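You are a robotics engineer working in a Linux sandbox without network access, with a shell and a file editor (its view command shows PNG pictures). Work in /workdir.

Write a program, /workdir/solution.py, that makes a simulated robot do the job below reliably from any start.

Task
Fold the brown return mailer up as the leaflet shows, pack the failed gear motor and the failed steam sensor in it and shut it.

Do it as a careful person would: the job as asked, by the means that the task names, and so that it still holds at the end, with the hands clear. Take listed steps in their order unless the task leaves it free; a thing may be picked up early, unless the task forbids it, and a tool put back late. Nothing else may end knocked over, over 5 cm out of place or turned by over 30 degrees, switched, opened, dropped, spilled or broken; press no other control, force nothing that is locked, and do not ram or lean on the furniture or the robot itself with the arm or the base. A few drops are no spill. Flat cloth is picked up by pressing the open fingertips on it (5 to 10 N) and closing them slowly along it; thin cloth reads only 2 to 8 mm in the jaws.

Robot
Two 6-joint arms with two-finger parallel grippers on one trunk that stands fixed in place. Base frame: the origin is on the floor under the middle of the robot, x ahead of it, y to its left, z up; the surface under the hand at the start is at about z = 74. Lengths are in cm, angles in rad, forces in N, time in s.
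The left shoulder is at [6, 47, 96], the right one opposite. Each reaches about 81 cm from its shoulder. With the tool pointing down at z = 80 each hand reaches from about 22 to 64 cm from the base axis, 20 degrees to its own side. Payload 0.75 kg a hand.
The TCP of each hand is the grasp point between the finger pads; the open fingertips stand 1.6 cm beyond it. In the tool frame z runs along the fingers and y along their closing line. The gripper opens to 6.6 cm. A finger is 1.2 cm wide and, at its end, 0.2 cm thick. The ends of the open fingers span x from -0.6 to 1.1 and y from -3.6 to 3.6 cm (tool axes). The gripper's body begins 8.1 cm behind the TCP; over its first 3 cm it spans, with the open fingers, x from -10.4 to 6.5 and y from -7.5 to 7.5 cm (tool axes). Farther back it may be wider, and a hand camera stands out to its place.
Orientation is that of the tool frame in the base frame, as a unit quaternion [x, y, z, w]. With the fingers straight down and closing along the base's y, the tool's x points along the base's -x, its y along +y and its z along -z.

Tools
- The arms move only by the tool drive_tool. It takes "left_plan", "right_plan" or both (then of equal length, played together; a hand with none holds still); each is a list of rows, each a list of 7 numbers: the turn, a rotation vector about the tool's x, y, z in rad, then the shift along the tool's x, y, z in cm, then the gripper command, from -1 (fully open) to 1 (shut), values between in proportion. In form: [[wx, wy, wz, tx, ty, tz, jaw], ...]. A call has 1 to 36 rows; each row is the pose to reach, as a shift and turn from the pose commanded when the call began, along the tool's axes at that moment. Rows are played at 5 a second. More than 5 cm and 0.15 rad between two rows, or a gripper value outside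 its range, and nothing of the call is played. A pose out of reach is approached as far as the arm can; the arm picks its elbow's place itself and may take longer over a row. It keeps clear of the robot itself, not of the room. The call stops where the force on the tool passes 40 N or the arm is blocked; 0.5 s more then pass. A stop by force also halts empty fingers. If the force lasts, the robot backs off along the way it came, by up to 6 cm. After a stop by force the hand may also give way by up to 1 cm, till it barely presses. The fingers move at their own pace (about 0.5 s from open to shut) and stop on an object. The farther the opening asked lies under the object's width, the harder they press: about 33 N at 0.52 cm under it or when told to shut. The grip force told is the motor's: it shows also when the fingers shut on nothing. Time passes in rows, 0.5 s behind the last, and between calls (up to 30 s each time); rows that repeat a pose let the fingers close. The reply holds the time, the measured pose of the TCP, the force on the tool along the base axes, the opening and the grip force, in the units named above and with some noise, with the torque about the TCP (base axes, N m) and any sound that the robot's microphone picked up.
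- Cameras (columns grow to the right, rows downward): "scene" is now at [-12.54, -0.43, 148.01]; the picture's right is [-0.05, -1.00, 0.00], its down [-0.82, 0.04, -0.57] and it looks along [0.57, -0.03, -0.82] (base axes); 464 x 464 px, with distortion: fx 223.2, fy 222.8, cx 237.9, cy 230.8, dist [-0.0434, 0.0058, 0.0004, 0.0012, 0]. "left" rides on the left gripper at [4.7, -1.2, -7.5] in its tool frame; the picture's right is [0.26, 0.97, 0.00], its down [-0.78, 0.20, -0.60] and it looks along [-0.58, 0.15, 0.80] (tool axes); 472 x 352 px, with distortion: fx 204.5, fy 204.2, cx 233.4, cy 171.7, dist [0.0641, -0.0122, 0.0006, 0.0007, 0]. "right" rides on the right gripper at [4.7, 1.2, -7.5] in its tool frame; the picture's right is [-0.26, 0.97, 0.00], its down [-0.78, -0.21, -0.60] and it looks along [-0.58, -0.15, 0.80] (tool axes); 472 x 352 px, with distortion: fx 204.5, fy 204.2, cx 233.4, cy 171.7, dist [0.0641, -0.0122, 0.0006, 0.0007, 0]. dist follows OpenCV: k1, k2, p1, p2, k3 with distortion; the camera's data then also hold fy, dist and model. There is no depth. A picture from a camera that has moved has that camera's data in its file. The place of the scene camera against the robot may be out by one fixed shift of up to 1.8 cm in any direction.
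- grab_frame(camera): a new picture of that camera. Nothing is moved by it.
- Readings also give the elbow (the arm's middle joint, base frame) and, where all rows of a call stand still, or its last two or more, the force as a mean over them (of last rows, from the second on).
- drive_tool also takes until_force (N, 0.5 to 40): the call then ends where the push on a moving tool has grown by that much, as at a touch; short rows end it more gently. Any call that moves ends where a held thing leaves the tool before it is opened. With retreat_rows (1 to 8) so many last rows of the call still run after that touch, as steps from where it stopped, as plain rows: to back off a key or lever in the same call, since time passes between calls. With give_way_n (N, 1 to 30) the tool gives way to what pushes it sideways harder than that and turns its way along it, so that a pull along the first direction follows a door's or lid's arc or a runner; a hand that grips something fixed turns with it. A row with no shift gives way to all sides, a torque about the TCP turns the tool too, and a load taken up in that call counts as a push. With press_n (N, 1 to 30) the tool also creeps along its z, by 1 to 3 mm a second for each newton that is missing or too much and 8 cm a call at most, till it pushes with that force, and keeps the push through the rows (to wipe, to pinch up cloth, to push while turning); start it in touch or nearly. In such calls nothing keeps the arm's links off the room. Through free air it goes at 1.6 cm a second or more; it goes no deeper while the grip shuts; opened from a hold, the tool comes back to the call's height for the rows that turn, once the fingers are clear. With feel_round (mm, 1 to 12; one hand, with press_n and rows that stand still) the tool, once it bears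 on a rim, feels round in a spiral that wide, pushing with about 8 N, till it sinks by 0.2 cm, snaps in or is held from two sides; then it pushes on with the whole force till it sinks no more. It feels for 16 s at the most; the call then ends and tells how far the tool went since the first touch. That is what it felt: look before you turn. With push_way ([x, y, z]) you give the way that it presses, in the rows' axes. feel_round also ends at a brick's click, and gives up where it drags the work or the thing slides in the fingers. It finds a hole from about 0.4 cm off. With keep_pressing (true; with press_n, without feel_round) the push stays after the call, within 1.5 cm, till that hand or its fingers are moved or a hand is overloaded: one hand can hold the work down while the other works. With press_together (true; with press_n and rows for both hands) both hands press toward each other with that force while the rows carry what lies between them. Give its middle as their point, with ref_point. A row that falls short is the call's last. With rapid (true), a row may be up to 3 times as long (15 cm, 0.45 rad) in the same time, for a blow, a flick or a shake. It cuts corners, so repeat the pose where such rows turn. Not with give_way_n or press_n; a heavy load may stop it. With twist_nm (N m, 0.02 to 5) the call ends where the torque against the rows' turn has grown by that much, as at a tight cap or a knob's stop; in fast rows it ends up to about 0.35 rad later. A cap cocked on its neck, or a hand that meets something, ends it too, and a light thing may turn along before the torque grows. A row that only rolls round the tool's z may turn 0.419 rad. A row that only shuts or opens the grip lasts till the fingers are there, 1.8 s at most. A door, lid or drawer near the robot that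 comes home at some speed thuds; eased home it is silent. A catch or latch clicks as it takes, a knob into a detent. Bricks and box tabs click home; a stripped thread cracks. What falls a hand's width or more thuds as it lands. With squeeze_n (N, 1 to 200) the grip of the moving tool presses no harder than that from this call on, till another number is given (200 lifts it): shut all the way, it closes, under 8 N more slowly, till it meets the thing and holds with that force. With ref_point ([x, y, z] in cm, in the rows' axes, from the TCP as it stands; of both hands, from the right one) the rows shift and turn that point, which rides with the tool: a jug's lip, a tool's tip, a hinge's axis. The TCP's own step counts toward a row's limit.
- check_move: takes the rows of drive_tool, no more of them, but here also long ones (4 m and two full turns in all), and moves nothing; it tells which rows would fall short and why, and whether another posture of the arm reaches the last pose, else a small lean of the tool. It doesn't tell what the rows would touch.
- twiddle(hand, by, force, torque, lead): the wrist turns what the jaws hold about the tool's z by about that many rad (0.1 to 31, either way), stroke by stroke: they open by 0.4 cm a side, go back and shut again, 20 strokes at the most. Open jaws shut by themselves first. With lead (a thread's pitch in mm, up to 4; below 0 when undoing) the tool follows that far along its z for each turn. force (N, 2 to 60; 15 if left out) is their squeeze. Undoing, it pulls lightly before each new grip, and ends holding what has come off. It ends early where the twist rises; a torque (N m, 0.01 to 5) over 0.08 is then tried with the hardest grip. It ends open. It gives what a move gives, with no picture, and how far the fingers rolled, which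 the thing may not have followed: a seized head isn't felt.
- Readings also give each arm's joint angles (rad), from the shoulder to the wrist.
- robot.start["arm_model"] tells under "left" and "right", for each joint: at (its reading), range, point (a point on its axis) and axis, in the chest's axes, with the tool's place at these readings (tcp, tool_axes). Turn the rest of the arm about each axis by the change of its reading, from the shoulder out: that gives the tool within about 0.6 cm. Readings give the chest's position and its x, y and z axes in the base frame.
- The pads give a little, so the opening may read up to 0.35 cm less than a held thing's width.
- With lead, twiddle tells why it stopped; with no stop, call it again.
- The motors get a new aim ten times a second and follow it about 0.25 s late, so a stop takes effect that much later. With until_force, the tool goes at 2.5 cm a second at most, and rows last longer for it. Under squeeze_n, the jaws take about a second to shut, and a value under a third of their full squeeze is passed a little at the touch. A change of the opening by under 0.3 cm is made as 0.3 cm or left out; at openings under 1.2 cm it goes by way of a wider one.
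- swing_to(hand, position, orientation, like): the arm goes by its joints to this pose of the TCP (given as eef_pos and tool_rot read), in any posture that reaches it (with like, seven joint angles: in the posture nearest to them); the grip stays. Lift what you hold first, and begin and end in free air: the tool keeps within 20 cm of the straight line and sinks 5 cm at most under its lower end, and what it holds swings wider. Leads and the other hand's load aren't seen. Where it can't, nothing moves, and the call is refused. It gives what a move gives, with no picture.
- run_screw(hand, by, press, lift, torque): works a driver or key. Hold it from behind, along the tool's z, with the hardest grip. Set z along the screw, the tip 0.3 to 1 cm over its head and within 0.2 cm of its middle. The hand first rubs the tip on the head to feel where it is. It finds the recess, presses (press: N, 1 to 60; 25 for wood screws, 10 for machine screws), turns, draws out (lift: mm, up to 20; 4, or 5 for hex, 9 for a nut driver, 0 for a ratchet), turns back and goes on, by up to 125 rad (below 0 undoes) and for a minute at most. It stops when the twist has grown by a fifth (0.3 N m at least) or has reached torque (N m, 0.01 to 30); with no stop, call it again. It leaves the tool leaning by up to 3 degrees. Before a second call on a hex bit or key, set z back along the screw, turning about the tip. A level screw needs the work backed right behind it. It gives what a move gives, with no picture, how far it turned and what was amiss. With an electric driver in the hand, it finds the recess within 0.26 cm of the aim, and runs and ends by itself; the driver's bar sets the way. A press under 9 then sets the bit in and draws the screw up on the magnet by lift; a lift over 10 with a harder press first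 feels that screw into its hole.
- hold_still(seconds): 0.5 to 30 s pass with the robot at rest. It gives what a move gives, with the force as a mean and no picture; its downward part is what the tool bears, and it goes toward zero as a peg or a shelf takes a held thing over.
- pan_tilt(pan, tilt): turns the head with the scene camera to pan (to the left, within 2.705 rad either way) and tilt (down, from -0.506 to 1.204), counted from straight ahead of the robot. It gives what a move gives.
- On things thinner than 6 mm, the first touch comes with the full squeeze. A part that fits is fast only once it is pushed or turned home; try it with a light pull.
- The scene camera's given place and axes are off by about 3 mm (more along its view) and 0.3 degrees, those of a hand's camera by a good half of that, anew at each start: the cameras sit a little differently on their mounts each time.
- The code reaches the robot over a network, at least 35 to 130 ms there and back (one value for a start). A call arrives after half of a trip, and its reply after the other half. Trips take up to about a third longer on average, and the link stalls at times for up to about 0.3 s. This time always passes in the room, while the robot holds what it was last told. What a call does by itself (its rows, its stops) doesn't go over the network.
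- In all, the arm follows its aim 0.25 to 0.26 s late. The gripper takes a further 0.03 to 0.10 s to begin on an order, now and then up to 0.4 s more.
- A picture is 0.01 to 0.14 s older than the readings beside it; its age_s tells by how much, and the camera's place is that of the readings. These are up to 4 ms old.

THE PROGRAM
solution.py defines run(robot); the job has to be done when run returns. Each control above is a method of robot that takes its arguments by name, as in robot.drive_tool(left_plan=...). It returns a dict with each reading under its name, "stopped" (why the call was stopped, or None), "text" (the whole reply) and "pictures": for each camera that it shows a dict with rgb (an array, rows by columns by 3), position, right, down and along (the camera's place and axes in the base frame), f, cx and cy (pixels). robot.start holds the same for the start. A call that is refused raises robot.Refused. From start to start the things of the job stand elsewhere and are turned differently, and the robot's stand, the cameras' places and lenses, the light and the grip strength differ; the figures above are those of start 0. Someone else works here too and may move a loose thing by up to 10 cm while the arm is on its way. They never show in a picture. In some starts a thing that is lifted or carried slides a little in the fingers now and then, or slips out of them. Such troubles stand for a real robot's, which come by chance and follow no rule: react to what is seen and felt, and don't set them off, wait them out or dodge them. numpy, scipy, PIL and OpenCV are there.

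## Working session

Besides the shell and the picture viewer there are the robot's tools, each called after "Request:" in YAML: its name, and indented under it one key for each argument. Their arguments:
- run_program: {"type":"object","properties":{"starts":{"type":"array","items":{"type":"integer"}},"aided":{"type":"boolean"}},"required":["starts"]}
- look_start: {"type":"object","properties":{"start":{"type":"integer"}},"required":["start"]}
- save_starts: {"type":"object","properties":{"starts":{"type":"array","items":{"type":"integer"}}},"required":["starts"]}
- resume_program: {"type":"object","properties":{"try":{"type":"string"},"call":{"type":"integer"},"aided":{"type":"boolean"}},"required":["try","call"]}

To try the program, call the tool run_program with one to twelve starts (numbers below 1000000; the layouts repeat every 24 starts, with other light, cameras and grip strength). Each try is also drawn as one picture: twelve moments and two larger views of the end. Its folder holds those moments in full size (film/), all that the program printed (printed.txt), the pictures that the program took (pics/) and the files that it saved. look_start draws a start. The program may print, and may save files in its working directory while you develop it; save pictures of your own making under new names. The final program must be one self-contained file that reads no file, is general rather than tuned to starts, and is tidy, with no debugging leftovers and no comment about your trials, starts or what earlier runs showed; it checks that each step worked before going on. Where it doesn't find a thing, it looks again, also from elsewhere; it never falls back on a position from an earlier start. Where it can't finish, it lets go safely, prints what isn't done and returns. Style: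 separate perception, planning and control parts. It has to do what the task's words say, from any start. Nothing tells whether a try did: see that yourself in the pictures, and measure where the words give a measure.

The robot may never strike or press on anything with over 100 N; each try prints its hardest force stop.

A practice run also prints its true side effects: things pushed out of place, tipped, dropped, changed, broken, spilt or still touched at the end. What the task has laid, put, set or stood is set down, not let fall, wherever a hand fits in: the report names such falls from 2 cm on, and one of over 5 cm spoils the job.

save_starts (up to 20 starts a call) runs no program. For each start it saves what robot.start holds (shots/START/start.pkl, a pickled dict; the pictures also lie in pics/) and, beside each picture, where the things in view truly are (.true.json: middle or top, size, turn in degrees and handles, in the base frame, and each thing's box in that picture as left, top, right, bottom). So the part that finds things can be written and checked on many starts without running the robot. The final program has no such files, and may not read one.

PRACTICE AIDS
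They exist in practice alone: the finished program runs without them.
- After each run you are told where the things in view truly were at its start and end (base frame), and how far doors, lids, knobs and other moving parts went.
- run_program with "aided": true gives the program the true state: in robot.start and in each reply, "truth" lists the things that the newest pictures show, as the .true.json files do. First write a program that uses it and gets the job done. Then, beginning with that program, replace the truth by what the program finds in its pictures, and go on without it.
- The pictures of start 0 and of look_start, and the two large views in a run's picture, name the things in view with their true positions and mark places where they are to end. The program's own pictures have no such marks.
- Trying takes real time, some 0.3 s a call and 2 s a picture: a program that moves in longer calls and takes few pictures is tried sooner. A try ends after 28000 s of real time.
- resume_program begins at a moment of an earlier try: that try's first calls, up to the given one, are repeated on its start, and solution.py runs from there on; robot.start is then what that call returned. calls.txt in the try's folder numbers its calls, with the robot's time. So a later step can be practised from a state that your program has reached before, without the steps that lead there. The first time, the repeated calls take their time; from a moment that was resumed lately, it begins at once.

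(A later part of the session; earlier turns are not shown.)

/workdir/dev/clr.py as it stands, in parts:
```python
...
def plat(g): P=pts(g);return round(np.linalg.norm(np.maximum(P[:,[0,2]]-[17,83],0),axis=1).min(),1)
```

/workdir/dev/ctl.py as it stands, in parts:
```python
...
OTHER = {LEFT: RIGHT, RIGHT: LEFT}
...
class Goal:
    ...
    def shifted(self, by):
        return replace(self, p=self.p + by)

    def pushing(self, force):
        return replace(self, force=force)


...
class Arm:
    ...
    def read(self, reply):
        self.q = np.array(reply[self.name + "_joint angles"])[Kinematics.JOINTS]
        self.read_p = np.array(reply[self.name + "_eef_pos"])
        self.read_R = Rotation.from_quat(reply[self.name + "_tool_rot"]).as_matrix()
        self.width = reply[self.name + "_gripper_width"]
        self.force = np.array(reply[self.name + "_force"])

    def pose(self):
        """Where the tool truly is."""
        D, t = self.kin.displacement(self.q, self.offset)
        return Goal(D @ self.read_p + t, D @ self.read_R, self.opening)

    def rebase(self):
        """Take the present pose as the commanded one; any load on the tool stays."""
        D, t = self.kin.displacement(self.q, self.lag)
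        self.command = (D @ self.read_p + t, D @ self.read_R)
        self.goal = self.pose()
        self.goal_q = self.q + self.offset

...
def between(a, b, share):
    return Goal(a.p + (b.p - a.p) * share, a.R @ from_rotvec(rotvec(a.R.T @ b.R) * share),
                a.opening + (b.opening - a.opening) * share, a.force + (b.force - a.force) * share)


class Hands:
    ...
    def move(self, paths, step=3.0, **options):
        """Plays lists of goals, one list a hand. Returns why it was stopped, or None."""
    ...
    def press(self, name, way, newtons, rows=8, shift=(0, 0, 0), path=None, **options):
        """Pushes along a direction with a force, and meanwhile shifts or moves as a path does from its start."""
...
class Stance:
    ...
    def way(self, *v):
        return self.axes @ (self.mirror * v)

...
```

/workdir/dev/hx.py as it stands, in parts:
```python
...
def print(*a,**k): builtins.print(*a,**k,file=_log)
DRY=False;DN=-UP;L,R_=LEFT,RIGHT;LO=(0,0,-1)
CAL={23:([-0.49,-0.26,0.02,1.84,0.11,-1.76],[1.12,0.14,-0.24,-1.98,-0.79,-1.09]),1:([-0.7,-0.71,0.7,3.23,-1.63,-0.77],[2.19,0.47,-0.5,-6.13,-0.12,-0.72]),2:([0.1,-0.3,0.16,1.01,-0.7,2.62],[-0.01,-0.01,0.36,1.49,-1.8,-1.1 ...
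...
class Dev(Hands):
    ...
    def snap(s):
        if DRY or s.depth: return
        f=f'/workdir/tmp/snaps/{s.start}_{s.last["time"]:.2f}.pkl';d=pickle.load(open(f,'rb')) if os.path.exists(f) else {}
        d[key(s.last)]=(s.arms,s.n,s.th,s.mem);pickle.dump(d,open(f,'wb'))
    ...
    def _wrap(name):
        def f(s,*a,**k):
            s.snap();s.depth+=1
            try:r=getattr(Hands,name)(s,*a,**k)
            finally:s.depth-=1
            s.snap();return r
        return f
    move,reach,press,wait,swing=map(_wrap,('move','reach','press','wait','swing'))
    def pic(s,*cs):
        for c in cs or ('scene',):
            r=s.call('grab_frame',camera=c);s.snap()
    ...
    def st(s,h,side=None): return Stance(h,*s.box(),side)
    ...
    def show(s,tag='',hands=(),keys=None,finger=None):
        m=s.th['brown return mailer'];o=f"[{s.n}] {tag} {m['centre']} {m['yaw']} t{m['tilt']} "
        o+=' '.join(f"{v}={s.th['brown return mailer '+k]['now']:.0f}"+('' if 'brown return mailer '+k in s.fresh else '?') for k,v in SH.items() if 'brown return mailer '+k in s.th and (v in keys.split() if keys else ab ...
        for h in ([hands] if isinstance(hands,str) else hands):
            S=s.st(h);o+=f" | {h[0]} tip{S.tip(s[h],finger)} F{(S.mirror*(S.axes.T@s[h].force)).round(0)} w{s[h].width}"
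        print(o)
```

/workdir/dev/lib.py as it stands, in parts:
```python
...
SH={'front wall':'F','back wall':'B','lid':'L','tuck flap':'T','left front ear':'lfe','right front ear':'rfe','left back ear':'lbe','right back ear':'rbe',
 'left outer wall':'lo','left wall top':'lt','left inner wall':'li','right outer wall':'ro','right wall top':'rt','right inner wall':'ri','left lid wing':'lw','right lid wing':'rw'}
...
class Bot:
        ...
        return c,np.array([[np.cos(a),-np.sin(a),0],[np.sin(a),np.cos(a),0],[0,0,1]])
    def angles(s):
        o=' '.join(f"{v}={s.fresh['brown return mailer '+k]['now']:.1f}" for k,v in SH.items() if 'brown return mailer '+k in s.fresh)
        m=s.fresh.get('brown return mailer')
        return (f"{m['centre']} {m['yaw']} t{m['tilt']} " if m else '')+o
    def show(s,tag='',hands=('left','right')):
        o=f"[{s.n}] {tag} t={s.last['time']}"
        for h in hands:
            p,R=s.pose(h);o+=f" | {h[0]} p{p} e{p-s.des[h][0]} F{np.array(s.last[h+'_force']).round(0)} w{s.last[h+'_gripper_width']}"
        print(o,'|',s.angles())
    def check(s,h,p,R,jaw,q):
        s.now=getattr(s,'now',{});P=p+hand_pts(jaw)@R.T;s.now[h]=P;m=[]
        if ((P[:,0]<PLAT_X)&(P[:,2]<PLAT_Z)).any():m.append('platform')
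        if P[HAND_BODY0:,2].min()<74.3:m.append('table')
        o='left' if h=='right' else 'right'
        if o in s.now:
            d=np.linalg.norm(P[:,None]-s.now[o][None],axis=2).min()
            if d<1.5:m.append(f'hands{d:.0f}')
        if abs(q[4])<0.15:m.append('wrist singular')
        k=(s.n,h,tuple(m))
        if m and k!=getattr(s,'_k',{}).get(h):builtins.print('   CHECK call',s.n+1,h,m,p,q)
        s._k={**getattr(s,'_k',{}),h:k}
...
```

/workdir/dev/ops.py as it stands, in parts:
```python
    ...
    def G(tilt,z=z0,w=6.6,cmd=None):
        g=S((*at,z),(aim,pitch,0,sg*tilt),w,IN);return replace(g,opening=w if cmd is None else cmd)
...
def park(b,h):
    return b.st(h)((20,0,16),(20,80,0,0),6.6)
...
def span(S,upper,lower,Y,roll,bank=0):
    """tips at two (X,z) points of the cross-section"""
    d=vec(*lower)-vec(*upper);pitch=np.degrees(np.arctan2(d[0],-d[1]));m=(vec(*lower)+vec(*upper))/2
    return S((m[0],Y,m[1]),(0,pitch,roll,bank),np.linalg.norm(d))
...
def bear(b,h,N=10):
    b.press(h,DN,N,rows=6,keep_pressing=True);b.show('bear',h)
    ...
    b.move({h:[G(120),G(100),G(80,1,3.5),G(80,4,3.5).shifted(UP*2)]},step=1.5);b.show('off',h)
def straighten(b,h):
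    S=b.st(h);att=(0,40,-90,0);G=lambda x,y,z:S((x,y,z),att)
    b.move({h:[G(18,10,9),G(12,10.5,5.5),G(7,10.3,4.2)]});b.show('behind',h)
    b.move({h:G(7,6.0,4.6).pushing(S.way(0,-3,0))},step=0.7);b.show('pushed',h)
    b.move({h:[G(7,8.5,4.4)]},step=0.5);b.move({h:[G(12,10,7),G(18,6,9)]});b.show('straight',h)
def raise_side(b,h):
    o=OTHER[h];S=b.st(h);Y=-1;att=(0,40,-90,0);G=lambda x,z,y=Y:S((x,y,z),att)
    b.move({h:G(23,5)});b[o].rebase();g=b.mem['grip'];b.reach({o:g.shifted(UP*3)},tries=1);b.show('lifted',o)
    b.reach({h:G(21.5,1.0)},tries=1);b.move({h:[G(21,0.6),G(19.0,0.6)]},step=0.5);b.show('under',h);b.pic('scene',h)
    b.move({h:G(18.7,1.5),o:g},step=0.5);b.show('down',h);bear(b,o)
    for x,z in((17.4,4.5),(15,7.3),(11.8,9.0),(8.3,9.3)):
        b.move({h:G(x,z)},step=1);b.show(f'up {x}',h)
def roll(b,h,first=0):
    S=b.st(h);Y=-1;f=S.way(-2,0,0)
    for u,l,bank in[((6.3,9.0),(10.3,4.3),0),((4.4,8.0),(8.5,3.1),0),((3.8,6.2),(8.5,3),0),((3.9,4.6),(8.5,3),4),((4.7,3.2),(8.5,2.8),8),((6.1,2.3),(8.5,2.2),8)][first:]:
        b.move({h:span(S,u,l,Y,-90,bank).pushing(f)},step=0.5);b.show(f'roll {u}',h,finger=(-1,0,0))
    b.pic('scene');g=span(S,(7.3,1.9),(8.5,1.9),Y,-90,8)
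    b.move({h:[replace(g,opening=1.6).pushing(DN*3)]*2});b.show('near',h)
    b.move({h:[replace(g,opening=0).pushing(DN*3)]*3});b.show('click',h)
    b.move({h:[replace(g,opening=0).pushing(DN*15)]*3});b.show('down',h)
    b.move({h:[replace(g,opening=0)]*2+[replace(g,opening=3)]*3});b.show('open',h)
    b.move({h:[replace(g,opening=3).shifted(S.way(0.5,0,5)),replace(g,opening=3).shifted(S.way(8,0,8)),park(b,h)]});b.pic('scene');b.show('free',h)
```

```bash
/workdir/dev/lg
```

```text
/workdir/runs/050_start23
snap (241.5, (29.78, 3.51, 78.94), (34.53, -9.89, 84.34)) (241.5, (29.79, 3.5, 78.92), (34.51, -9.88, 84.33)) 159
[160] off [35.2, 0.3, 74.2] -91.0 t0 F=88 B=64 lfe=80 rfe=82 lbe=64 rbe=71 ro=35 rt=17 ri=3 | r tip[16.07 -0.06  9.7 ] F[-3.  5. -4.] w0.0
[161] behind [35.7, 0.6, 74.2] -87.0 t0 F=87 B=64 lfe=80 rfe=81 lbe=64 rbe=71 ro=34 rt=17 ri=3 rw=1 | r tip[8.67 9.53 3.79] F[ 6. -8.  2.] w0.0
[162] pushed [35.5, 0.3, 74.6] -89.0 t5 F=92 B=73 lfe=80 rfe=86 lbe=64 rbe=72 lo=1 ro=30 rt=19 ri=4 | r tip[8.22 6.33 4.22] F[ 1. 12. -0.] w0.0
[164] straight [35.8, 0.5, 74.1] -86.0 t0 F=87 B=71 lfe=80 rfe=81 lbe=64 rbe=71 ro=29 rt=16 ri=3 rw=1 | r tip[18.52  3.67  8.66] F[-3.  6. -4.] w0.0
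[165] on [35.8, 0.5, 74.1] -86.0 t0 F=87 B=71 lfe=80 rfe=81 lbe=64 rbe=71 ro=33 rt=16 ri=3 rw=1 | r tip[12.12 -2.88  6.62] F[ 3. -4.  2.] w6.22
[166] roll (6.3, 9.0) [35.9, 0.5, 74.1] -87.0 t0 F=87 B=69 lfe=80 rfe=86 lbe=64 rbe=78 ro=64 rt=16 ri=2 rw=1 | r tip[ 6.26 -1.19  8.67] F[ 5. -5.  2.] w6.22
[167] roll (4.4, 8.0) [35.9, 0.5, 74.1] -87.0 t0 F=87 B=68 lfe=80 rfe=88 lbe=64 rbe=86 ro=81 rt=7 ri=-1 rw=1 | r tip[ 4.8  -0.77  7.74] F[ 8. -4.  6.] w6.29
  !! 168 ['stopped in row 3 (right hand): the held thing left the tool; the commanded pose is now the measured one']
[168] roll (3.8, 6.2) [35.9, 0.5, 74.1] -87.0 t0 F=87 B=68 lfe=80 rfe=89 lbe=64 rbe=87 ro=84 rt=14 ri=1 rw=1 | r tip[ 3.96 -0.59  6.38] F[ 0. -0. -0.] w5.85
  !! 169 ['stopped in row 3 (right hand): the held thing left the tool; the commanded pose is now the measured one']
[169] roll (3.9, 4.6) [35.9, 0.5, 74.1] -87.0 t0 F=87 B=68 lfe=80 rfe=88 lbe=64 rbe=84 ro=79 rt=30 ri=10 rw=1 | r tip[ 4.59 -0.29  4.78] F[-0.  2.  1.] w4.74
  !! 170 ['stopped in row 3 (right hand): the held thing left the tool; the commanded pose is now the measured one']
[170] roll (4.7, 3.2) [35.9, 0.5, 74.2] -87.0 t1 F=88 B=68 lfe=80 rfe=89 lbe=64 rbe=88 ro=86 rt=18 ri=7 rw=1 | r tip[ 5.01 -0.48  3.47] F[-2.  3.  1.] w3.66
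[171] roll (6.1, 2.3) [35.9, 0.5, 74.1] -87.0 t0 F=87 B=68 lfe=80 rfe=89 lbe=64 rbe=88 ro=86 rt=17 ri=10 rw=1 | r tip[ 5.97 -0.35  3.27] F[13. -8. 16.] w2.66
[173] near [35.9, 0.5, 74.1] -86.0 t0 F=87 B=68 lfe=80 rfe=89 lbe=64 rbe=86 ro=83 rt=16 ri=13 rw=1? | r tip[ 7.95 -0.44  3.2 ] F[12. -7. 23.] w1.74
[174] click [35.9, 0.5, 74.1] -86.0 t0 F=87 B=68 lfe=80 rfe=90 lbe=64 rbe=90 ro=90 rt=-7 ri=19 rw=1? | r tip[ 8.09 -0.33  3.54] F[13. -9. 30.] w0.55
  !! 175 ['stopped in row 3 (right hand): the force on the tool passed its limit at 44 N (the readings are from after the stop); the commanded pose is now the measured one']
[175] down [35.9, 0.5, 74.1] -86.0 t0 F=87 B=68 lfe=79 rfe=90 lbe=64 rbe=90 ro=90 rt=-4 ri=15 rw=1? | r tip[ 8.09 -0.35  3.57] F[-0.  0.  7.] w0.52
[176] open [35.9, 0.5, 74.2] -87.0 t0 F=87 B=68 lfe=79 rfe=88 lbe=64 rbe=83 ro=76 rt=21 ri=19 rw=1? | r tip[ 7.87 -0.2   2.99] F[ 1.  1. 18.] w3.15
[178] free [35.9, 0.4, 74.2] -88.0 t0 F=88 B=67 lfe=79 rfe=84 lbe=64 rbe=71 ro=48 rt=7 ri=7 rw=1? | r tip[19.87  0.31 15.87] F[-1.  2. -4.] w6.59
```

```bash
cd /workdir; python - <<'E'
s=open('dev/hx.py').read()
s=s.replace("""    def pic(s,*cs):""","""    def angles(s):
        o={}
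        for k in SH:
            n='brown return mailer '+k
            if n in s.th: o[k.replace('wall ','').replace(' wall','').replace('lid wing','wing').replace('tuck ','')]=s.th[n]['now']
        return {**o,**s.mem.get('assume',{})}
    def watch(s,paths,lim=0.3):
        import clr
        A=s.angles()
        for h,p in paths.items():
            S=s.st(h);cur=s[h].goal;worst={}
            for i,g in enumerate([p] if isinstance(p,Goal) else p):
                n=int(np.linalg.norm(g.p-cur.p)/1.5)+1
                for k in range(1,n+1):
                    x=between(cur,g,k/n)
                    for d,nm in clr.gap(x,S,A,('floor',))[:5]+[(clr.hh(x,s[OTHER[h]].goal)-2.5,'HAND'),(clr.plat(x)-1.5,'PLAT'),(clr.low(x)-0.5,'TABLE')]:
                        if d<worst.get(nm,(lim,))[0]:worst[nm]=(d,i+k/n)
                cur=g
            if worst:builtins.print(f'   watch {s.n+1} {h}:',' '.join(f'{nm}:{d:.1f}@{u:.1f}' for nm,(d,u) in worst.items()))
    def pic(s,*cs):""")
s=s.replace("""            s.snap();s.depth+=1
""","""            s.snap()
            if DRY and WATCH and not s.depth and name in('move','reach'):s.watch(a[0])
            s.depth+=1
""").replace("DRY=False;","DRY=False;WATCH=os.environ.get('W');")
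open('dev/hx.py','w').write(s)
s=open('dev/ops.py').read()
a=s.index('def straighten');c=s.index('def raise_side')
s=s[:a]+'''def straighten(b,h):
    S=b.st(h);att=(-22,20,-90,0);G=lambda x,y,z:S((x,y,z),att)
    b.move({h:[G(18,12,10),G(13,14,9.5),G(6,12,9)]});b.show('behind',h)
    b.move({h:G(6,3.6,9.5).pushing(S.way(0,-2,0))},step=1);b.show('pushed',h)
    b.move({h:[G(6,8.5,9.3)]},step=0.5);b.move({h:[G(13,11,9.5),G(18,10,10)]});b.show('straight',h)
'''+s[c:]
open('dev/ops.py','w').write(s)
s=open('dev/ctl.py').read()
E
cat > solution.py <<'E'
import sys; sys.path.insert(0,'/workdir/dev')
from ops import *
def run(robot):
    b=Dev(robot,23);h=R_;S=b.st(h)
    bear(b,L);straighten(b,h);raise_side(b,h);roll(b,h)
E
W=1 python dev/dry.py 23 $(grep '^145 ' runs/049_start23/calls.txt | cut -d' ' -f2) | grep -v '^\['
```

```text
snap (226.2, (np.float64(29.35), np.float64(3.38), np.float64(79.01)), (np.float64(35.43), np.float64(-21.25), np.float64(83.5))) (226.2, (29.35, 3.38, 79.01), (35.43, -21.25, 83.5)) 145
   watch 147 right: right wing/f:-0.2@3.0
   watch 148 right: right wing/f:-1.3@0.7 lid/f:-0.5@0.3
   watch 149 right: right wing/f:-1.3@0.5 lid/f:-0.4@1.0
   watch 150 right: right wing/f:-0.9@0.2 lid/f:-0.1@0.2
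   watch 152 left: front/f:-0.3@0.5
   watch 155 right: TABLE:0.1@1.0 right inner/f:0.1@1.5
   watch 158 left: front/f:-0.4@0.7
   watch 165 right: right front ear/f:-0.2@1.0
   watch 166 right: right front ear/f:-0.2@1.0
   watch 167 right: right front ear/f:-0.3@1.0
   watch 168 right: right front ear/f:-0.3@1.0
   watch 169 right: right front ear/f:-0.3@1.0
   watch 171 right: right front ear/f:-0.1@1.0
   watch 172 right: right front ear/f:-0.7@1.0
   watch 173 right: right front ear/f:-0.7@1.0
   watch 174 right: right front ear/f:-0.7@1.0
   watch 175 right: HAND:-1.4@1.0
   CHECK call 175 right ['hands1'] [33.82 -8.63 83.06] [ 0.98  0.54  1.59 -0.11  0.95  1.1 ]
time 266.90000000000003
```

```bash
cd /workdir; python - <<'E'
s=open('dev/ops.py').read()
s=s.replace("[replace(g,opening=3).shifted(S.way(0.5,0,5)),replace(g,opening=3).shifted(S.way(8,0,8)),park(b,h)]","[span(S,(6,4.5),(9.2,4),Y,-90,4),span(S,(6.3,7.2),(9.5,5.6),Y,-90),S((18,-1,12),(0,65,-90,0),3)]")
s=s.replace("[G(18,12,10),G(13,14,9.5),G(6,12,9)]","[G(18,12,10),G(13,14.5,9.5),G(6,12.5,9)]").replace("b.move({h:[G(6,8.5,9.3)]},step=0.5);b.move({h:[G(13,11,9.5),G(18,10,10)]})","b.move({h:[G(6,9.5,9.3)]},step=0.5);b.move({h:[G(13,12.5,9.5),G(18,10,10)]})")
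open('dev/ops.py','w').write(s)
E
W=1 python dev/dry.py 23 $(grep '^145 ' runs/049_start23/calls.txt | cut -d' ' -f2) | grep -v '^\[' | grep -i 'hand\|CHECK\|time'
```

```text
time 265.90000000000003
```

Request:
resume_program:
  try: "049_start23"
  call: 145
  aided: true

```text
start 23: the program ran to its end; ended at 273 s after 32 calls; force stops 0; side effects: wr box front is still touched; picture: runs/051_start23/film.png
truly, at the start (base frame, cm): brown return mailer middle [35.1, -1.9, 74.1], turned -82.0 degrees; failed gear motor middle [39.5, 29.3, 74.9], turned -104.0 degrees; brown return mailer inside top [35.5, -1.9, 74.3], turned -82.0 degrees; failed steam sensor middle [30.6, -28.9, 74.9], turned -89.0 degrees; brown return mailer right inner wall middle [37.6, -19.4, 74.1], turned to -0.0 degrees (shut 90.0, open 0.0); brown return mailer right wall top middle [37.2, -16.2, 74.1], turned to -0.0 degrees (shut 90.0, open 0.0); brown return mailer right outer wall middle [36.7, -13.0, 74.1], turned to -0.0 degrees (shut 90.0, open 0.0); brown return mailer right front ear middle [29.0, -13.0, 74.1], turned to -0.0 degrees (shut 90.0, open 0.0); brown return mailer right back ear middle [44.1, -10.8, 74.1], turned to 0.0 degrees (shut 90.0, open 0.0); brown return mailer left inner wall middle [32.6, 15.5, 74.1], turned to -0.0 degrees (shut 90.0, open 0.0); brown return mailer left wall top middle [33.0, 12.4, 74.1], turned to -0.0 degrees (shut 90.0, open 0.0); brown return mailer left outer wall middle [33.5, 9.2, 74.1], turned to -0.0 degrees (shut 90.0, open 0.0); brown return mailer left front ear middle [26.1, 7.0, 74.1], turned to -0.0 degrees (shut 90.0, open 0.0); brown return mailer left back ear middle [41.2, 9.2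, 74.1], turned to 0.0 degrees (shut 90.0, open 0.0); brown return mailer right lid wing middle [51.7, -8.9, 74.1], turned to 0.0 degrees (shut 90.0, open 0.0); brown return mailer front wall middle [27.4, -3.0, 74.1], turned to 0.0 degrees (shut 90.0, open 0.0)
truly, at the end (base frame, cm): brown return mailer middle [35.6, 0.1, 74.1], turned -89.0 degrees; failed gear motor middle [39.5, 29.3, 74.9], turned -104.0 degrees; brown return mailer inside top [36.0, 0.1, 74.3], turned -89.0 degrees; failed steam sensor middle [30.6, -28.9, 74.9], turned -89.0 degrees; brown return mailer front wall middle [30.6, 0.0, 77.0], turned to 87.9 degrees (shut 90.0, open 0.0); brown return mailer left front ear middle [32.6, 8.4, 77.0], turned to 79.5 degrees (shut 90.0, open 0.0); brown return mailer right wall top middle [35.7, -11.9, 79.0], turned to 36.9 degrees (shut 90.0, open 0.0); brown return mailer left outer wall middle [35.4, 11.3, 74.2], turned to 0.5 degrees (shut 90.0, open 0.0); brown return mailer left back ear middle [39.6, 9.0, 77.4], turned to 64.2 degrees (shut 90.0, open 0.0); brown return mailer right inner wall middle [35.7, -9.4, 80.7], turned to 63.7 degrees (shut 90.0, open 0.0); brown return mailer back wall middle [41.6, 0.2, 76.8], turned to 67.6 degrees (shut 90.0, open 0.0); brown return mailer right front ear middle [32.8, -8.2, 77.0], turned to 84.4 degrees (shut 90.0, open 0.0); brown return mailer left wall top middle [35.4, 14.6, 74.2], turned to -0.0 degrees (shut 90.0, open 0.0); brown return mailer right outer wall middle [35.7, -10.1, 76.4], turned to 51.3 degrees (shut 90.0, open 0.0); brown return mailer right lid wing middle [44.5, -9.1, 83.9], turned to 1.4 degrees (shut 90.0, open 0.0); brown return mailer lid middle [44.5, 0.2, 83.9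], turned to 0.7 degrees (shut 90.0, open 0.0)
truly, parts that move: brown return mailer right inner wall turns from 90 (shut) to 0 (open) degrees: -0 at the start, -0 to 114 on the way, 63.7 at the end; brown return mailer right wall top turns from 90 (shut) to 0 (open) degrees: -0 at the start, -0 to 67.6 on the way, 36.9 at the end; brown return mailer right outer wall turns from 90 (shut) to 0 (open) degrees: -0 at the start, -0 to 90.4 on the way, 51.3 at the end; brown return mailer right front ear turns from 90 (shut) to 0 (open) degrees: -0 at the start, -0 to 90.1 on the way, 84.4 at the end; brown return mailer right back ear turns from 90 (shut) to 0 (open) degrees: 0 at the start, 0 to 90.1 on the way, 71.4 at the end; brown return mailer left inner wall turns from 90 (shut) to 0 (open) degrees: -0 at the start, -0 to -0 on the way, -0 at the end; brown return mailer left wall top turns from 90 (shut) to 0 (open) degrees: -0 at the start, -0 to -0 on the way, -0 at the end; brown return mailer left outer wall turns from 90 (shut) to 0 (open) degrees: -0 at the start, -0 to 0.5 on the way, 0.5 at the end
```

```bash
/workdir/dev/lg
```

```text
/workdir/runs/051_start23
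snap (226.2, (29.34, 3.37, 79.02), (35.44, -21.25, 83.5)) (226.2, (29.35, 3.38, 79.01), (35.43, -21.25, 83.5)) 145
[146] bear [34.9, 0.1, 74.1] -90.0 t0 F=89 B=63 lfe=80 rfe=81 lbe=64 rbe=71 | l tip[ 2.13 -4.97  4.  ] F[ 6. -2. 10.] w0.22
[147] behind [34.9, 0.0, 74.1] -90.0 t0 F=89 B=63 lfe=80 rfe=81 lbe=64 rbe=71 | r tip[ 5.85 12.07  8.58] F[ 4. -9.  3.] w0.0
[148] pushed [34.9, -0.1, 74.6] -90.0 t5 F=93 B=93 L=5 lfe=80 rfe=81 lbe=64 rbe=71 rw=1 | r tip[6.28 4.4  9.28] F[-3. 12. -3.] w0.0
[150] straight [34.9, -0.1, 74.1] -90.0 t0 F=88 B=76 L=1 lfe=80 rfe=81 lbe=64 rbe=71 rw=1 | r tip[17.65 10.    9.44] F[-2.  8. -5.] w0.0
[153] lifted [34.7, -0.1, 75.7] -90.0 t18 F=69 B=73 lfe=80 rfe=81 lbe=64 rbe=71 rw=1? | l tip[ 2.17 -4.83  7.13] F[-3.  1. -5.] w0.22
[156] under [35.1, 0.2, 75.8] -90.0 t19 F=69 B=72 lfe=80 rfe=81 lbe=64 rbe=71 rw=1? | r tip[20.1  -0.56  0.52] F[ 7. -3.  2.] w0.0
[159] down [35.2, 0.3, 74.2] -90.0 t1 F=88 B=71 lfe=80 rfe=81 lbe=64 rbe=71 ro=6 rt=8 ri=8 rw=1? | r tip[19.59 -0.71  1.52] F[ 4.  5. -6.] w0.0
[160] bear [35.3, 0.2, 74.2] -90.0 t0 F=89 B=71 lfe=80 rfe=81 lbe=64 rbe=71 ro=4 rt=10 ri=10 rw=1? | l tip[ 2.23 -4.9   3.99] F[ 9. -4. 11.] w0.22
[161] up 17.4 [35.3, 0.2, 74.2] -91.0 t0 F=89 B=71 lfe=80 rfe=81 lbe=64 rbe=71 ro=13 rt=15 ri=14 rw=1 | r tip[18.33 -0.77  4.38] F[ 2.  2. -4.] w0.0
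[162] up 15 [35.3, 0.1, 74.2] -91.0 t0 F=89 B=71 lfe=80 rfe=81 lbe=64 rbe=71 ro=25 rt=30 ri=16 rw=1 | r tip[15.52 -0.92  7.26] F[ 4. -0. -4.] w0.0
[163] up 11.8 [35.3, 0.1, 74.1] -91.0 t0 F=88 B=71 lfe=80 rfe=85 lbe=64 rbe=71 ro=50 rt=31 ri=11 rw=1 | r tip[12.25 -1.15  8.77] F[ 2.  0. -5.] w0.0
[164] up 8.3 [35.4, 0.1, 74.1] -90.0 t0 F=88 B=68 lfe=80 rfe=88 lbe=64 rbe=83 ro=75 rt=28 ri=9 rw=1 | r tip[ 8.73 -1.6   9.18] F[ 5. -4.  3.] w0.0
[165] roll (6.3, 9.0) [35.4, 0.1, 74.1] -90.0 t0 F=88 B=68 lfe=80 rfe=89 lbe=64 rbe=89 ro=88 rt=32 ri=11 rw=1 | r tip[ 6.   -1.09  9.24] F[ 3. -4.  4.] w6.22
[166] roll (4.4, 8.0) [35.4, 0.1, 74.1] -90.0 t0 F=88 B=68 lfe=80 rfe=90 lbe=64 rbe=90 ro=90 rt=52 ri=13 rw=1 | r tip[ 4.48 -1.12  8.05] F[ 6. -4.  5.] w6.22
[167] roll (3.8, 6.2) [35.4, 0.1, 74.1] -90.0 t0 F=88 B=68 lfe=80 rfe=90 lbe=64 rbe=90 ro=90 rt=67 ri=23 rw=1 | r tip[ 3.75 -0.99  6.35] F[ 4. -3. -0.] w5.7
[168] roll (3.9, 4.6) [35.4, 0.1, 74.1] -90.0 t0 F=88 B=68 lfe=80 rfe=90 lbe=64 rbe=90 ro=90 rt=68 ri=45 rw=1 | r tip[ 3.84 -0.99  4.89] F[ 7. -4.  3.] w4.88
[169] roll (4.7, 3.2) [35.5, 0.1, 74.1] -90.0 t0 F=88 B=68 lfe=80 rfe=90 lbe=64 rbe=90 ro=90 rt=66 ri=70 rw=1 | r tip[ 4.52 -1.09  3.34] F[ 3. -0.  3.] w3.92
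  !! 170 ['stopped in row 2 (right hand): the held thing left the tool; the commanded pose is now the measured one']
[170] roll (6.1, 2.3) [35.5, 0.2, 74.1] -89.0 t0 F=88 B=68 lfe=80 rfe=89 lbe=64 rbe=89 ro=88 rt=61 ri=99 rw=1 | r tip[ 6.16 -1.06  2.52] F[-0. -0.  0.] w2.44
[172] near [35.6, 0.2, 74.1] -89.0 t0 F=88 B=68 lfe=80 rfe=89 lbe=64 rbe=90 ro=90 rt=65 ri=110 rw=1 | r tip[ 7.88 -1.5   1.71] F[ 4. -3.  2.] w1.48
[173] click [35.6, 0.1, 74.1] -89.0 t0 F=88 B=68 lfe=80 rfe=90 lbe=64 rbe=90 ro=90 rt=66 ri=114 rw=1 | r tip[ 7.92 -1.51  1.71] F[ 5. -4.  5.] w0.81
[174] down [35.6, 0.1, 74.1] -89.0 t0 F=88 B=68 lfe=80 rfe=90 lbe=64 rbe=90 ro=90 rt=66 ri=114 rw=1 | r tip[ 7.94 -1.49  1.71] F[ 4. -3. 19.] w0.81
[175] open [35.6, 0.1, 74.1] -89.0 t0 F=88 B=68 lfe=80 rfe=89 lbe=64 rbe=89 ro=89 rt=60 ri=106 rw=1 | r tip[ 7.88 -1.5   1.72] F[ 0. -1.  2.] w3.03
[177] free [35.6, 0.1, 74.1] -89.0 t0 F=88 B=68 lfe=80 rfe=84 lbe=64 rbe=71 ro=51 rt=37 ri=64 rw=1 | r tip[17.85 -1.55 11.87] F[-5.  6. -3.] w3.11
```

```bash
cd /workdir; cat > solution.py <<'E'
import sys; sys.path.insert(0,'/workdir/dev')
from ops import *
def run(robot):
    b=Dev(robot,23);S=b.st(L);att=(0,40,0,0)
    G=lambda y,z:S((6,y,z),att)
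    b.move({L:[S((14,-1.5,9),att),G(-1.5,5)]});b.move({L:G(-1.6,3.4)},step=0.5)
    b.press(L,DN,10,rows=8,keep_pressing=True);b.show('touch',L)
    b[R_].rebase();p=replace(b[R_].pose(),opening=1.0);b.move({R_:[p,p,p.shifted(-6*p.R[:,2]),p.shifted(-6*p.R[:,2]+b.st(R_).way(8,0,3))]});b.show('alone',L)
    for N in(10,15,20,25,30):
        b.press(L,DN,N,rows=10,keep_pressing=True);b.show(f'N {N}',L)
    b.pic('scene',L)
    b[L].rebase();p=b[L].pose();b.move({L:[p.shifted(S.way(0,-0.5,2)),p.shifted(S.way(0,-2,4)),p.shifted(S.way(0,-5,5)),p.shifted(S.way(5,-5,8))]},step=0.7);b.show('free',L)
E
W=1 python dev/dry.py 23 $(grep '^31 ' runs/043_start23/calls.txt | cut -d' ' -f2) | grep -v '^\['
```

```text
snap (55.0, (np.float64(32.0), np.float64(18.26), np.float64(90.29)), (np.float64(33.83), np.float64(-3.63), np.float64(78.51))) (55.0, (32.0, 18.26, 90.29), (33.83, -3.63, 78.51)) 32
   watch 34 left: front/f:-0.3@1.0 left front ear/f:-0.4@1.0
   watch 36 right: front/f:0.3@2.2
   watch 44 left: left front ear/f:-0.8@0.5 front/f:-0.4@0.5
time 80.4
```

Request:
resume_program:
  try: "043_start23"
  call: 31
  aided: true

```text
start 23: the program ran to its end; ended at 80 s after 12 calls; force stops 1, the hardest at 40 N; side effects: wr box front is still touched; picture: runs/052_start23/film.png
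truly, at the start (base frame, cm): brown return mailer middle [35.1, -1.9, 74.1], turned -82.0 degrees; failed gear motor middle [39.5, 29.3, 74.9], turned -104.0 degrees; brown return mailer inside top [35.5, -1.9, 74.3], turned -82.0 degrees; failed steam sensor middle [30.6, -28.9, 74.9], turned -89.0 degrees; brown return mailer right inner wall middle [37.6, -19.4, 74.1], turned to -0.0 degrees (shut 90.0, open 0.0); brown return mailer right wall top middle [37.2, -16.2, 74.1], turned to -0.0 degrees (shut 90.0, open 0.0); brown return mailer right outer wall middle [36.7, -13.0, 74.1], turned to -0.0 degrees (shut 90.0, open 0.0); brown return mailer right front ear middle [29.0, -13.0, 74.1], turned to -0.0 degrees (shut 90.0, open 0.0); brown return mailer right back ear middle [44.1, -10.8, 74.1], turned to 0.0 degrees (shut 90.0, open 0.0); brown return mailer left inner wall middle [32.6, 15.5, 74.1], turned to -0.0 degrees (shut 90.0, open 0.0); brown return mailer left wall top middle [33.0, 12.4, 74.1], turned to -0.0 degrees (shut 90.0, open 0.0); brown return mailer left outer wall middle [33.5, 9.2, 74.1], turned to -0.0 degrees (shut 90.0, open 0.0); brown return mailer left front ear middle [26.1, 7.0, 74.1], turned to -0.0 degrees (shut 90.0, open 0.0); brown return mailer left back ear middle [41.2, 9.2, 74.1], turned to 0.0 degrees (shut 90.0, open 0.0); brown return mailer right lid wing middle [51.7, -8.9, 74.1], turned to 0.0 degrees (shut 90.0, open 0.0); brown return mailer front wall middle [27.4, -3.0, 74.1], turned to 0.0 degrees (shut 90.0, open 0.0)
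truly, at the end (base frame, cm): brown return mailer middle [33.9, -0.3, 74.1], turned -92.0 degrees; failed gear motor middle [39.5, 29.3, 74.9], turned -104.0 degrees; brown return mailer inside top [34.3, -0.3, 74.3], turned -92.0 degrees; failed steam sensor middle [30.6, -28.9, 74.9], turned -89.0 degrees; brown return mailer front wall middle [31.1, -0.1, 76.1], turned to 137.0 degrees (shut 90.0, open 0.0); brown return mailer right front ear middle [30.4, -10.2, 76.2], turned to -8.0 degrees (shut 90.0, open 0.0); brown return mailer right outer wall middle [33.4, -11.5, 74.2], turned to 0.1 degrees (shut 90.0, open 0.0); brown return mailer back wall middle [41.7, -0.6, 74.2], turned to 0.0 degrees (shut 90.0, open 0.0); brown return mailer right back ear middle [41.1, -10.7, 74.2], turned to 0.0 degrees (shut 90.0, open 0.0); brown return mailer left front ear middle [31.3, 10.0, 76.2], turned to -6.8 degrees (shut 90.0, open 0.0); brown return mailer right wall top middle [33.3, -14.7, 74.2], turned to -0.0 degrees (shut 90.0, open 0.0); brown return mailer left outer wall middle [34.4, 11.0, 74.2], turned to 0.7 degrees (shut 90.0, open 0.0); brown return mailer left wall top middle [34.5, 14.2, 74.2], turned to -0.0 degrees (shut 90.0, open 0.0); brown return mailer right inner wall middle [33.2, -17.9, 74.2], turned to -0.0 degrees (shut 90.0, open 0.0); brown return mailer left inner wall middle [34.7, 17.4, 74.3], turned to -0.0 degrees (shut 90.0, open 0.0); brown return mailer lid middle [49.3, -0.9, 74.2], turned to 0.0 degrees (shut 90.0, open 0.0)
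truly, parts that move: brown return mailer right inner wall turns from 90 (shut) to 0 (open) degrees: -0 at the start, -0 to -0 on the way, -0 at the end; brown return mailer right wall top turns from 90 (shut) to 0 (open) degrees: -0 at the start, -0 to -0 on the way, -0 at the end; brown return mailer right outer wall turns from 90 (shut) to 0 (open) degrees: -0 at the start, -0 to 0.3 on the way, 0.1 at the end; brown return mailer right front ear turns from 90 (shut) to 0 (open) degrees: -0 at the start, -19.2 to -0 on the way, -8 at the end; brown return mailer right back ear turns from 90 (shut) to 0 (open) degrees: 0 at the start, 0 to 0 on the way, 0 at the end; brown return mailer left inner wall turns from 90 (shut) to 0 (open) degrees: -0 at the start, -0 to -0 on the way, -0 at the end; brown return mailer left wall top turns from 90 (shut) to 0 (open) degrees: -0 at the start, -0 to -0 on the way, -0 at the end; brown return mailer left outer wall turns from 90 (shut) to 0 (open) degrees: -0 at the start, -0 to 0.8 on the way, 0.7 at the end
```

```bash
/workdir/dev/lg
```

```text
/workdir/runs/052_start23
snap (55.0, (31.99, 18.24, 90.28), (33.84, -3.61, 78.5)) (55.0, (32.0, 18.26, 90.29), (33.83, -3.63, 78.51)) 32
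[35] touch [33.9, -0.2, 74.1] -92.0 t0 F=144 lfe=-15 rfe=-15 | l tip[ 5.7  -2.83  2.66] F[ 5. -8. 12.] w0.0
  !! 36 ['right hand out of reach, approached as far as the arm can: row 5 (row 5: joint 2 at its end (1 is at the shoulder); short by 0.8 cm and 0.0 rad)']
[36] alone [33.9, -0.2, 74.1] -92.0 t0 F=142 lfe=-14 rfe=-16 | l tip[ 5.63 -2.93  2.69] F[ 5. -7. 14.] w0.0
[37] N 10 [33.9, -0.2, 74.1] -92.0 t0 F=142 lfe=-14 rfe=-16 | l tip[ 5.62 -2.94  2.69] F[ 4. -6. 11.] w0.0
[38] N 15 [33.9, -0.2, 74.1] -92.0 t0 F=142 lfe=-14 rfe=-16 | l tip[ 5.54 -2.96  2.66] F[ 7. -9. 17.] w0.0
[39] N 20 [33.9, -0.2, 74.1] -92.0 t0 F=143 lfe=-15 rfe=-17 | l tip[ 5.42 -2.94  2.59] F[ 11. -11.  23.] w0.0
[40] N 25 [33.9, -0.2, 74.1] -92.0 t0 F=143 lfe=-17 rfe=-19 | l tip[ 5.18 -3.01  2.52] F[ 11. -13.  29.] w0.0
  !! 41 ['stopped in row 5 (left hand): the force on the tool passed its limit at 40 N (the readings are from after the stop); the commanded pose is now the measured one']
[41] N 30 [33.9, -0.2, 74.1] -92.0 t0 F=143 lfe=-18 rfe=-19 | l tip[ 4.84 -3.19  2.51] F[ 1. -1.  4.] w0.0
[44] free [33.9, -0.3, 74.1] -92.0 t0 F=137 lfe=-7 rfe=-8 | l tip[10.1  -8.23 10.64] F[-5.  3. -5.] w0.0
```

```bash
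cd /workdir; ls; ls dev runs | head -120; wc -l dev/*.py solution.py
```

```text
dev
pics
runs
shots
solution.py
start0
tmp
dev:
__pycache__
clr.py
ctl.py
dry.py
fit0.py
fit1.py
fit2.py
hx.py
ik.py
lg
lib.py
model.py
mont.py
ops.py
rect.py
sn.py
srch.py

runs:
003_start23
004_start23
005_start23
006_start23
007_start23
008_start23
009_start2
010_start2
011_start2
012_start1
012_start23
013_start2
014_start2
015_start23
016_start23
017_start23
018_start23
019_start23
020_start23
021_start23
022_start23
023_start23
024_start23
025_start23
026_start23
027_start23
028_start1
028_start2
028_start23
029_start23
030_start23
031_start23
032_start23
033_start23
034_start23
035_start23
036_start23
037_start23
038_start23
039_start23
040_start23
041_start23
042_start23
043_start23
044_start23
045_start23
046_start23
047_start23
048_start23
049_start23
050_start23
051_start23
052_start23
   29 dev/clr.py
  292 dev/ctl.py
   62 dev/dry.py
   54 dev/fit0.py
   63 dev/fit1.py
   22 dev/fit2.py
   90 dev/hx.py
   15 dev/ik.py
  198 dev/lib.py
   45 dev/model.py
   21 dev/mont.py
  153 dev/ops.py
   18 dev/rect.py
    6 dev/sn.py
   17 dev/srch.py
   12 solution.py
 1097 total
```

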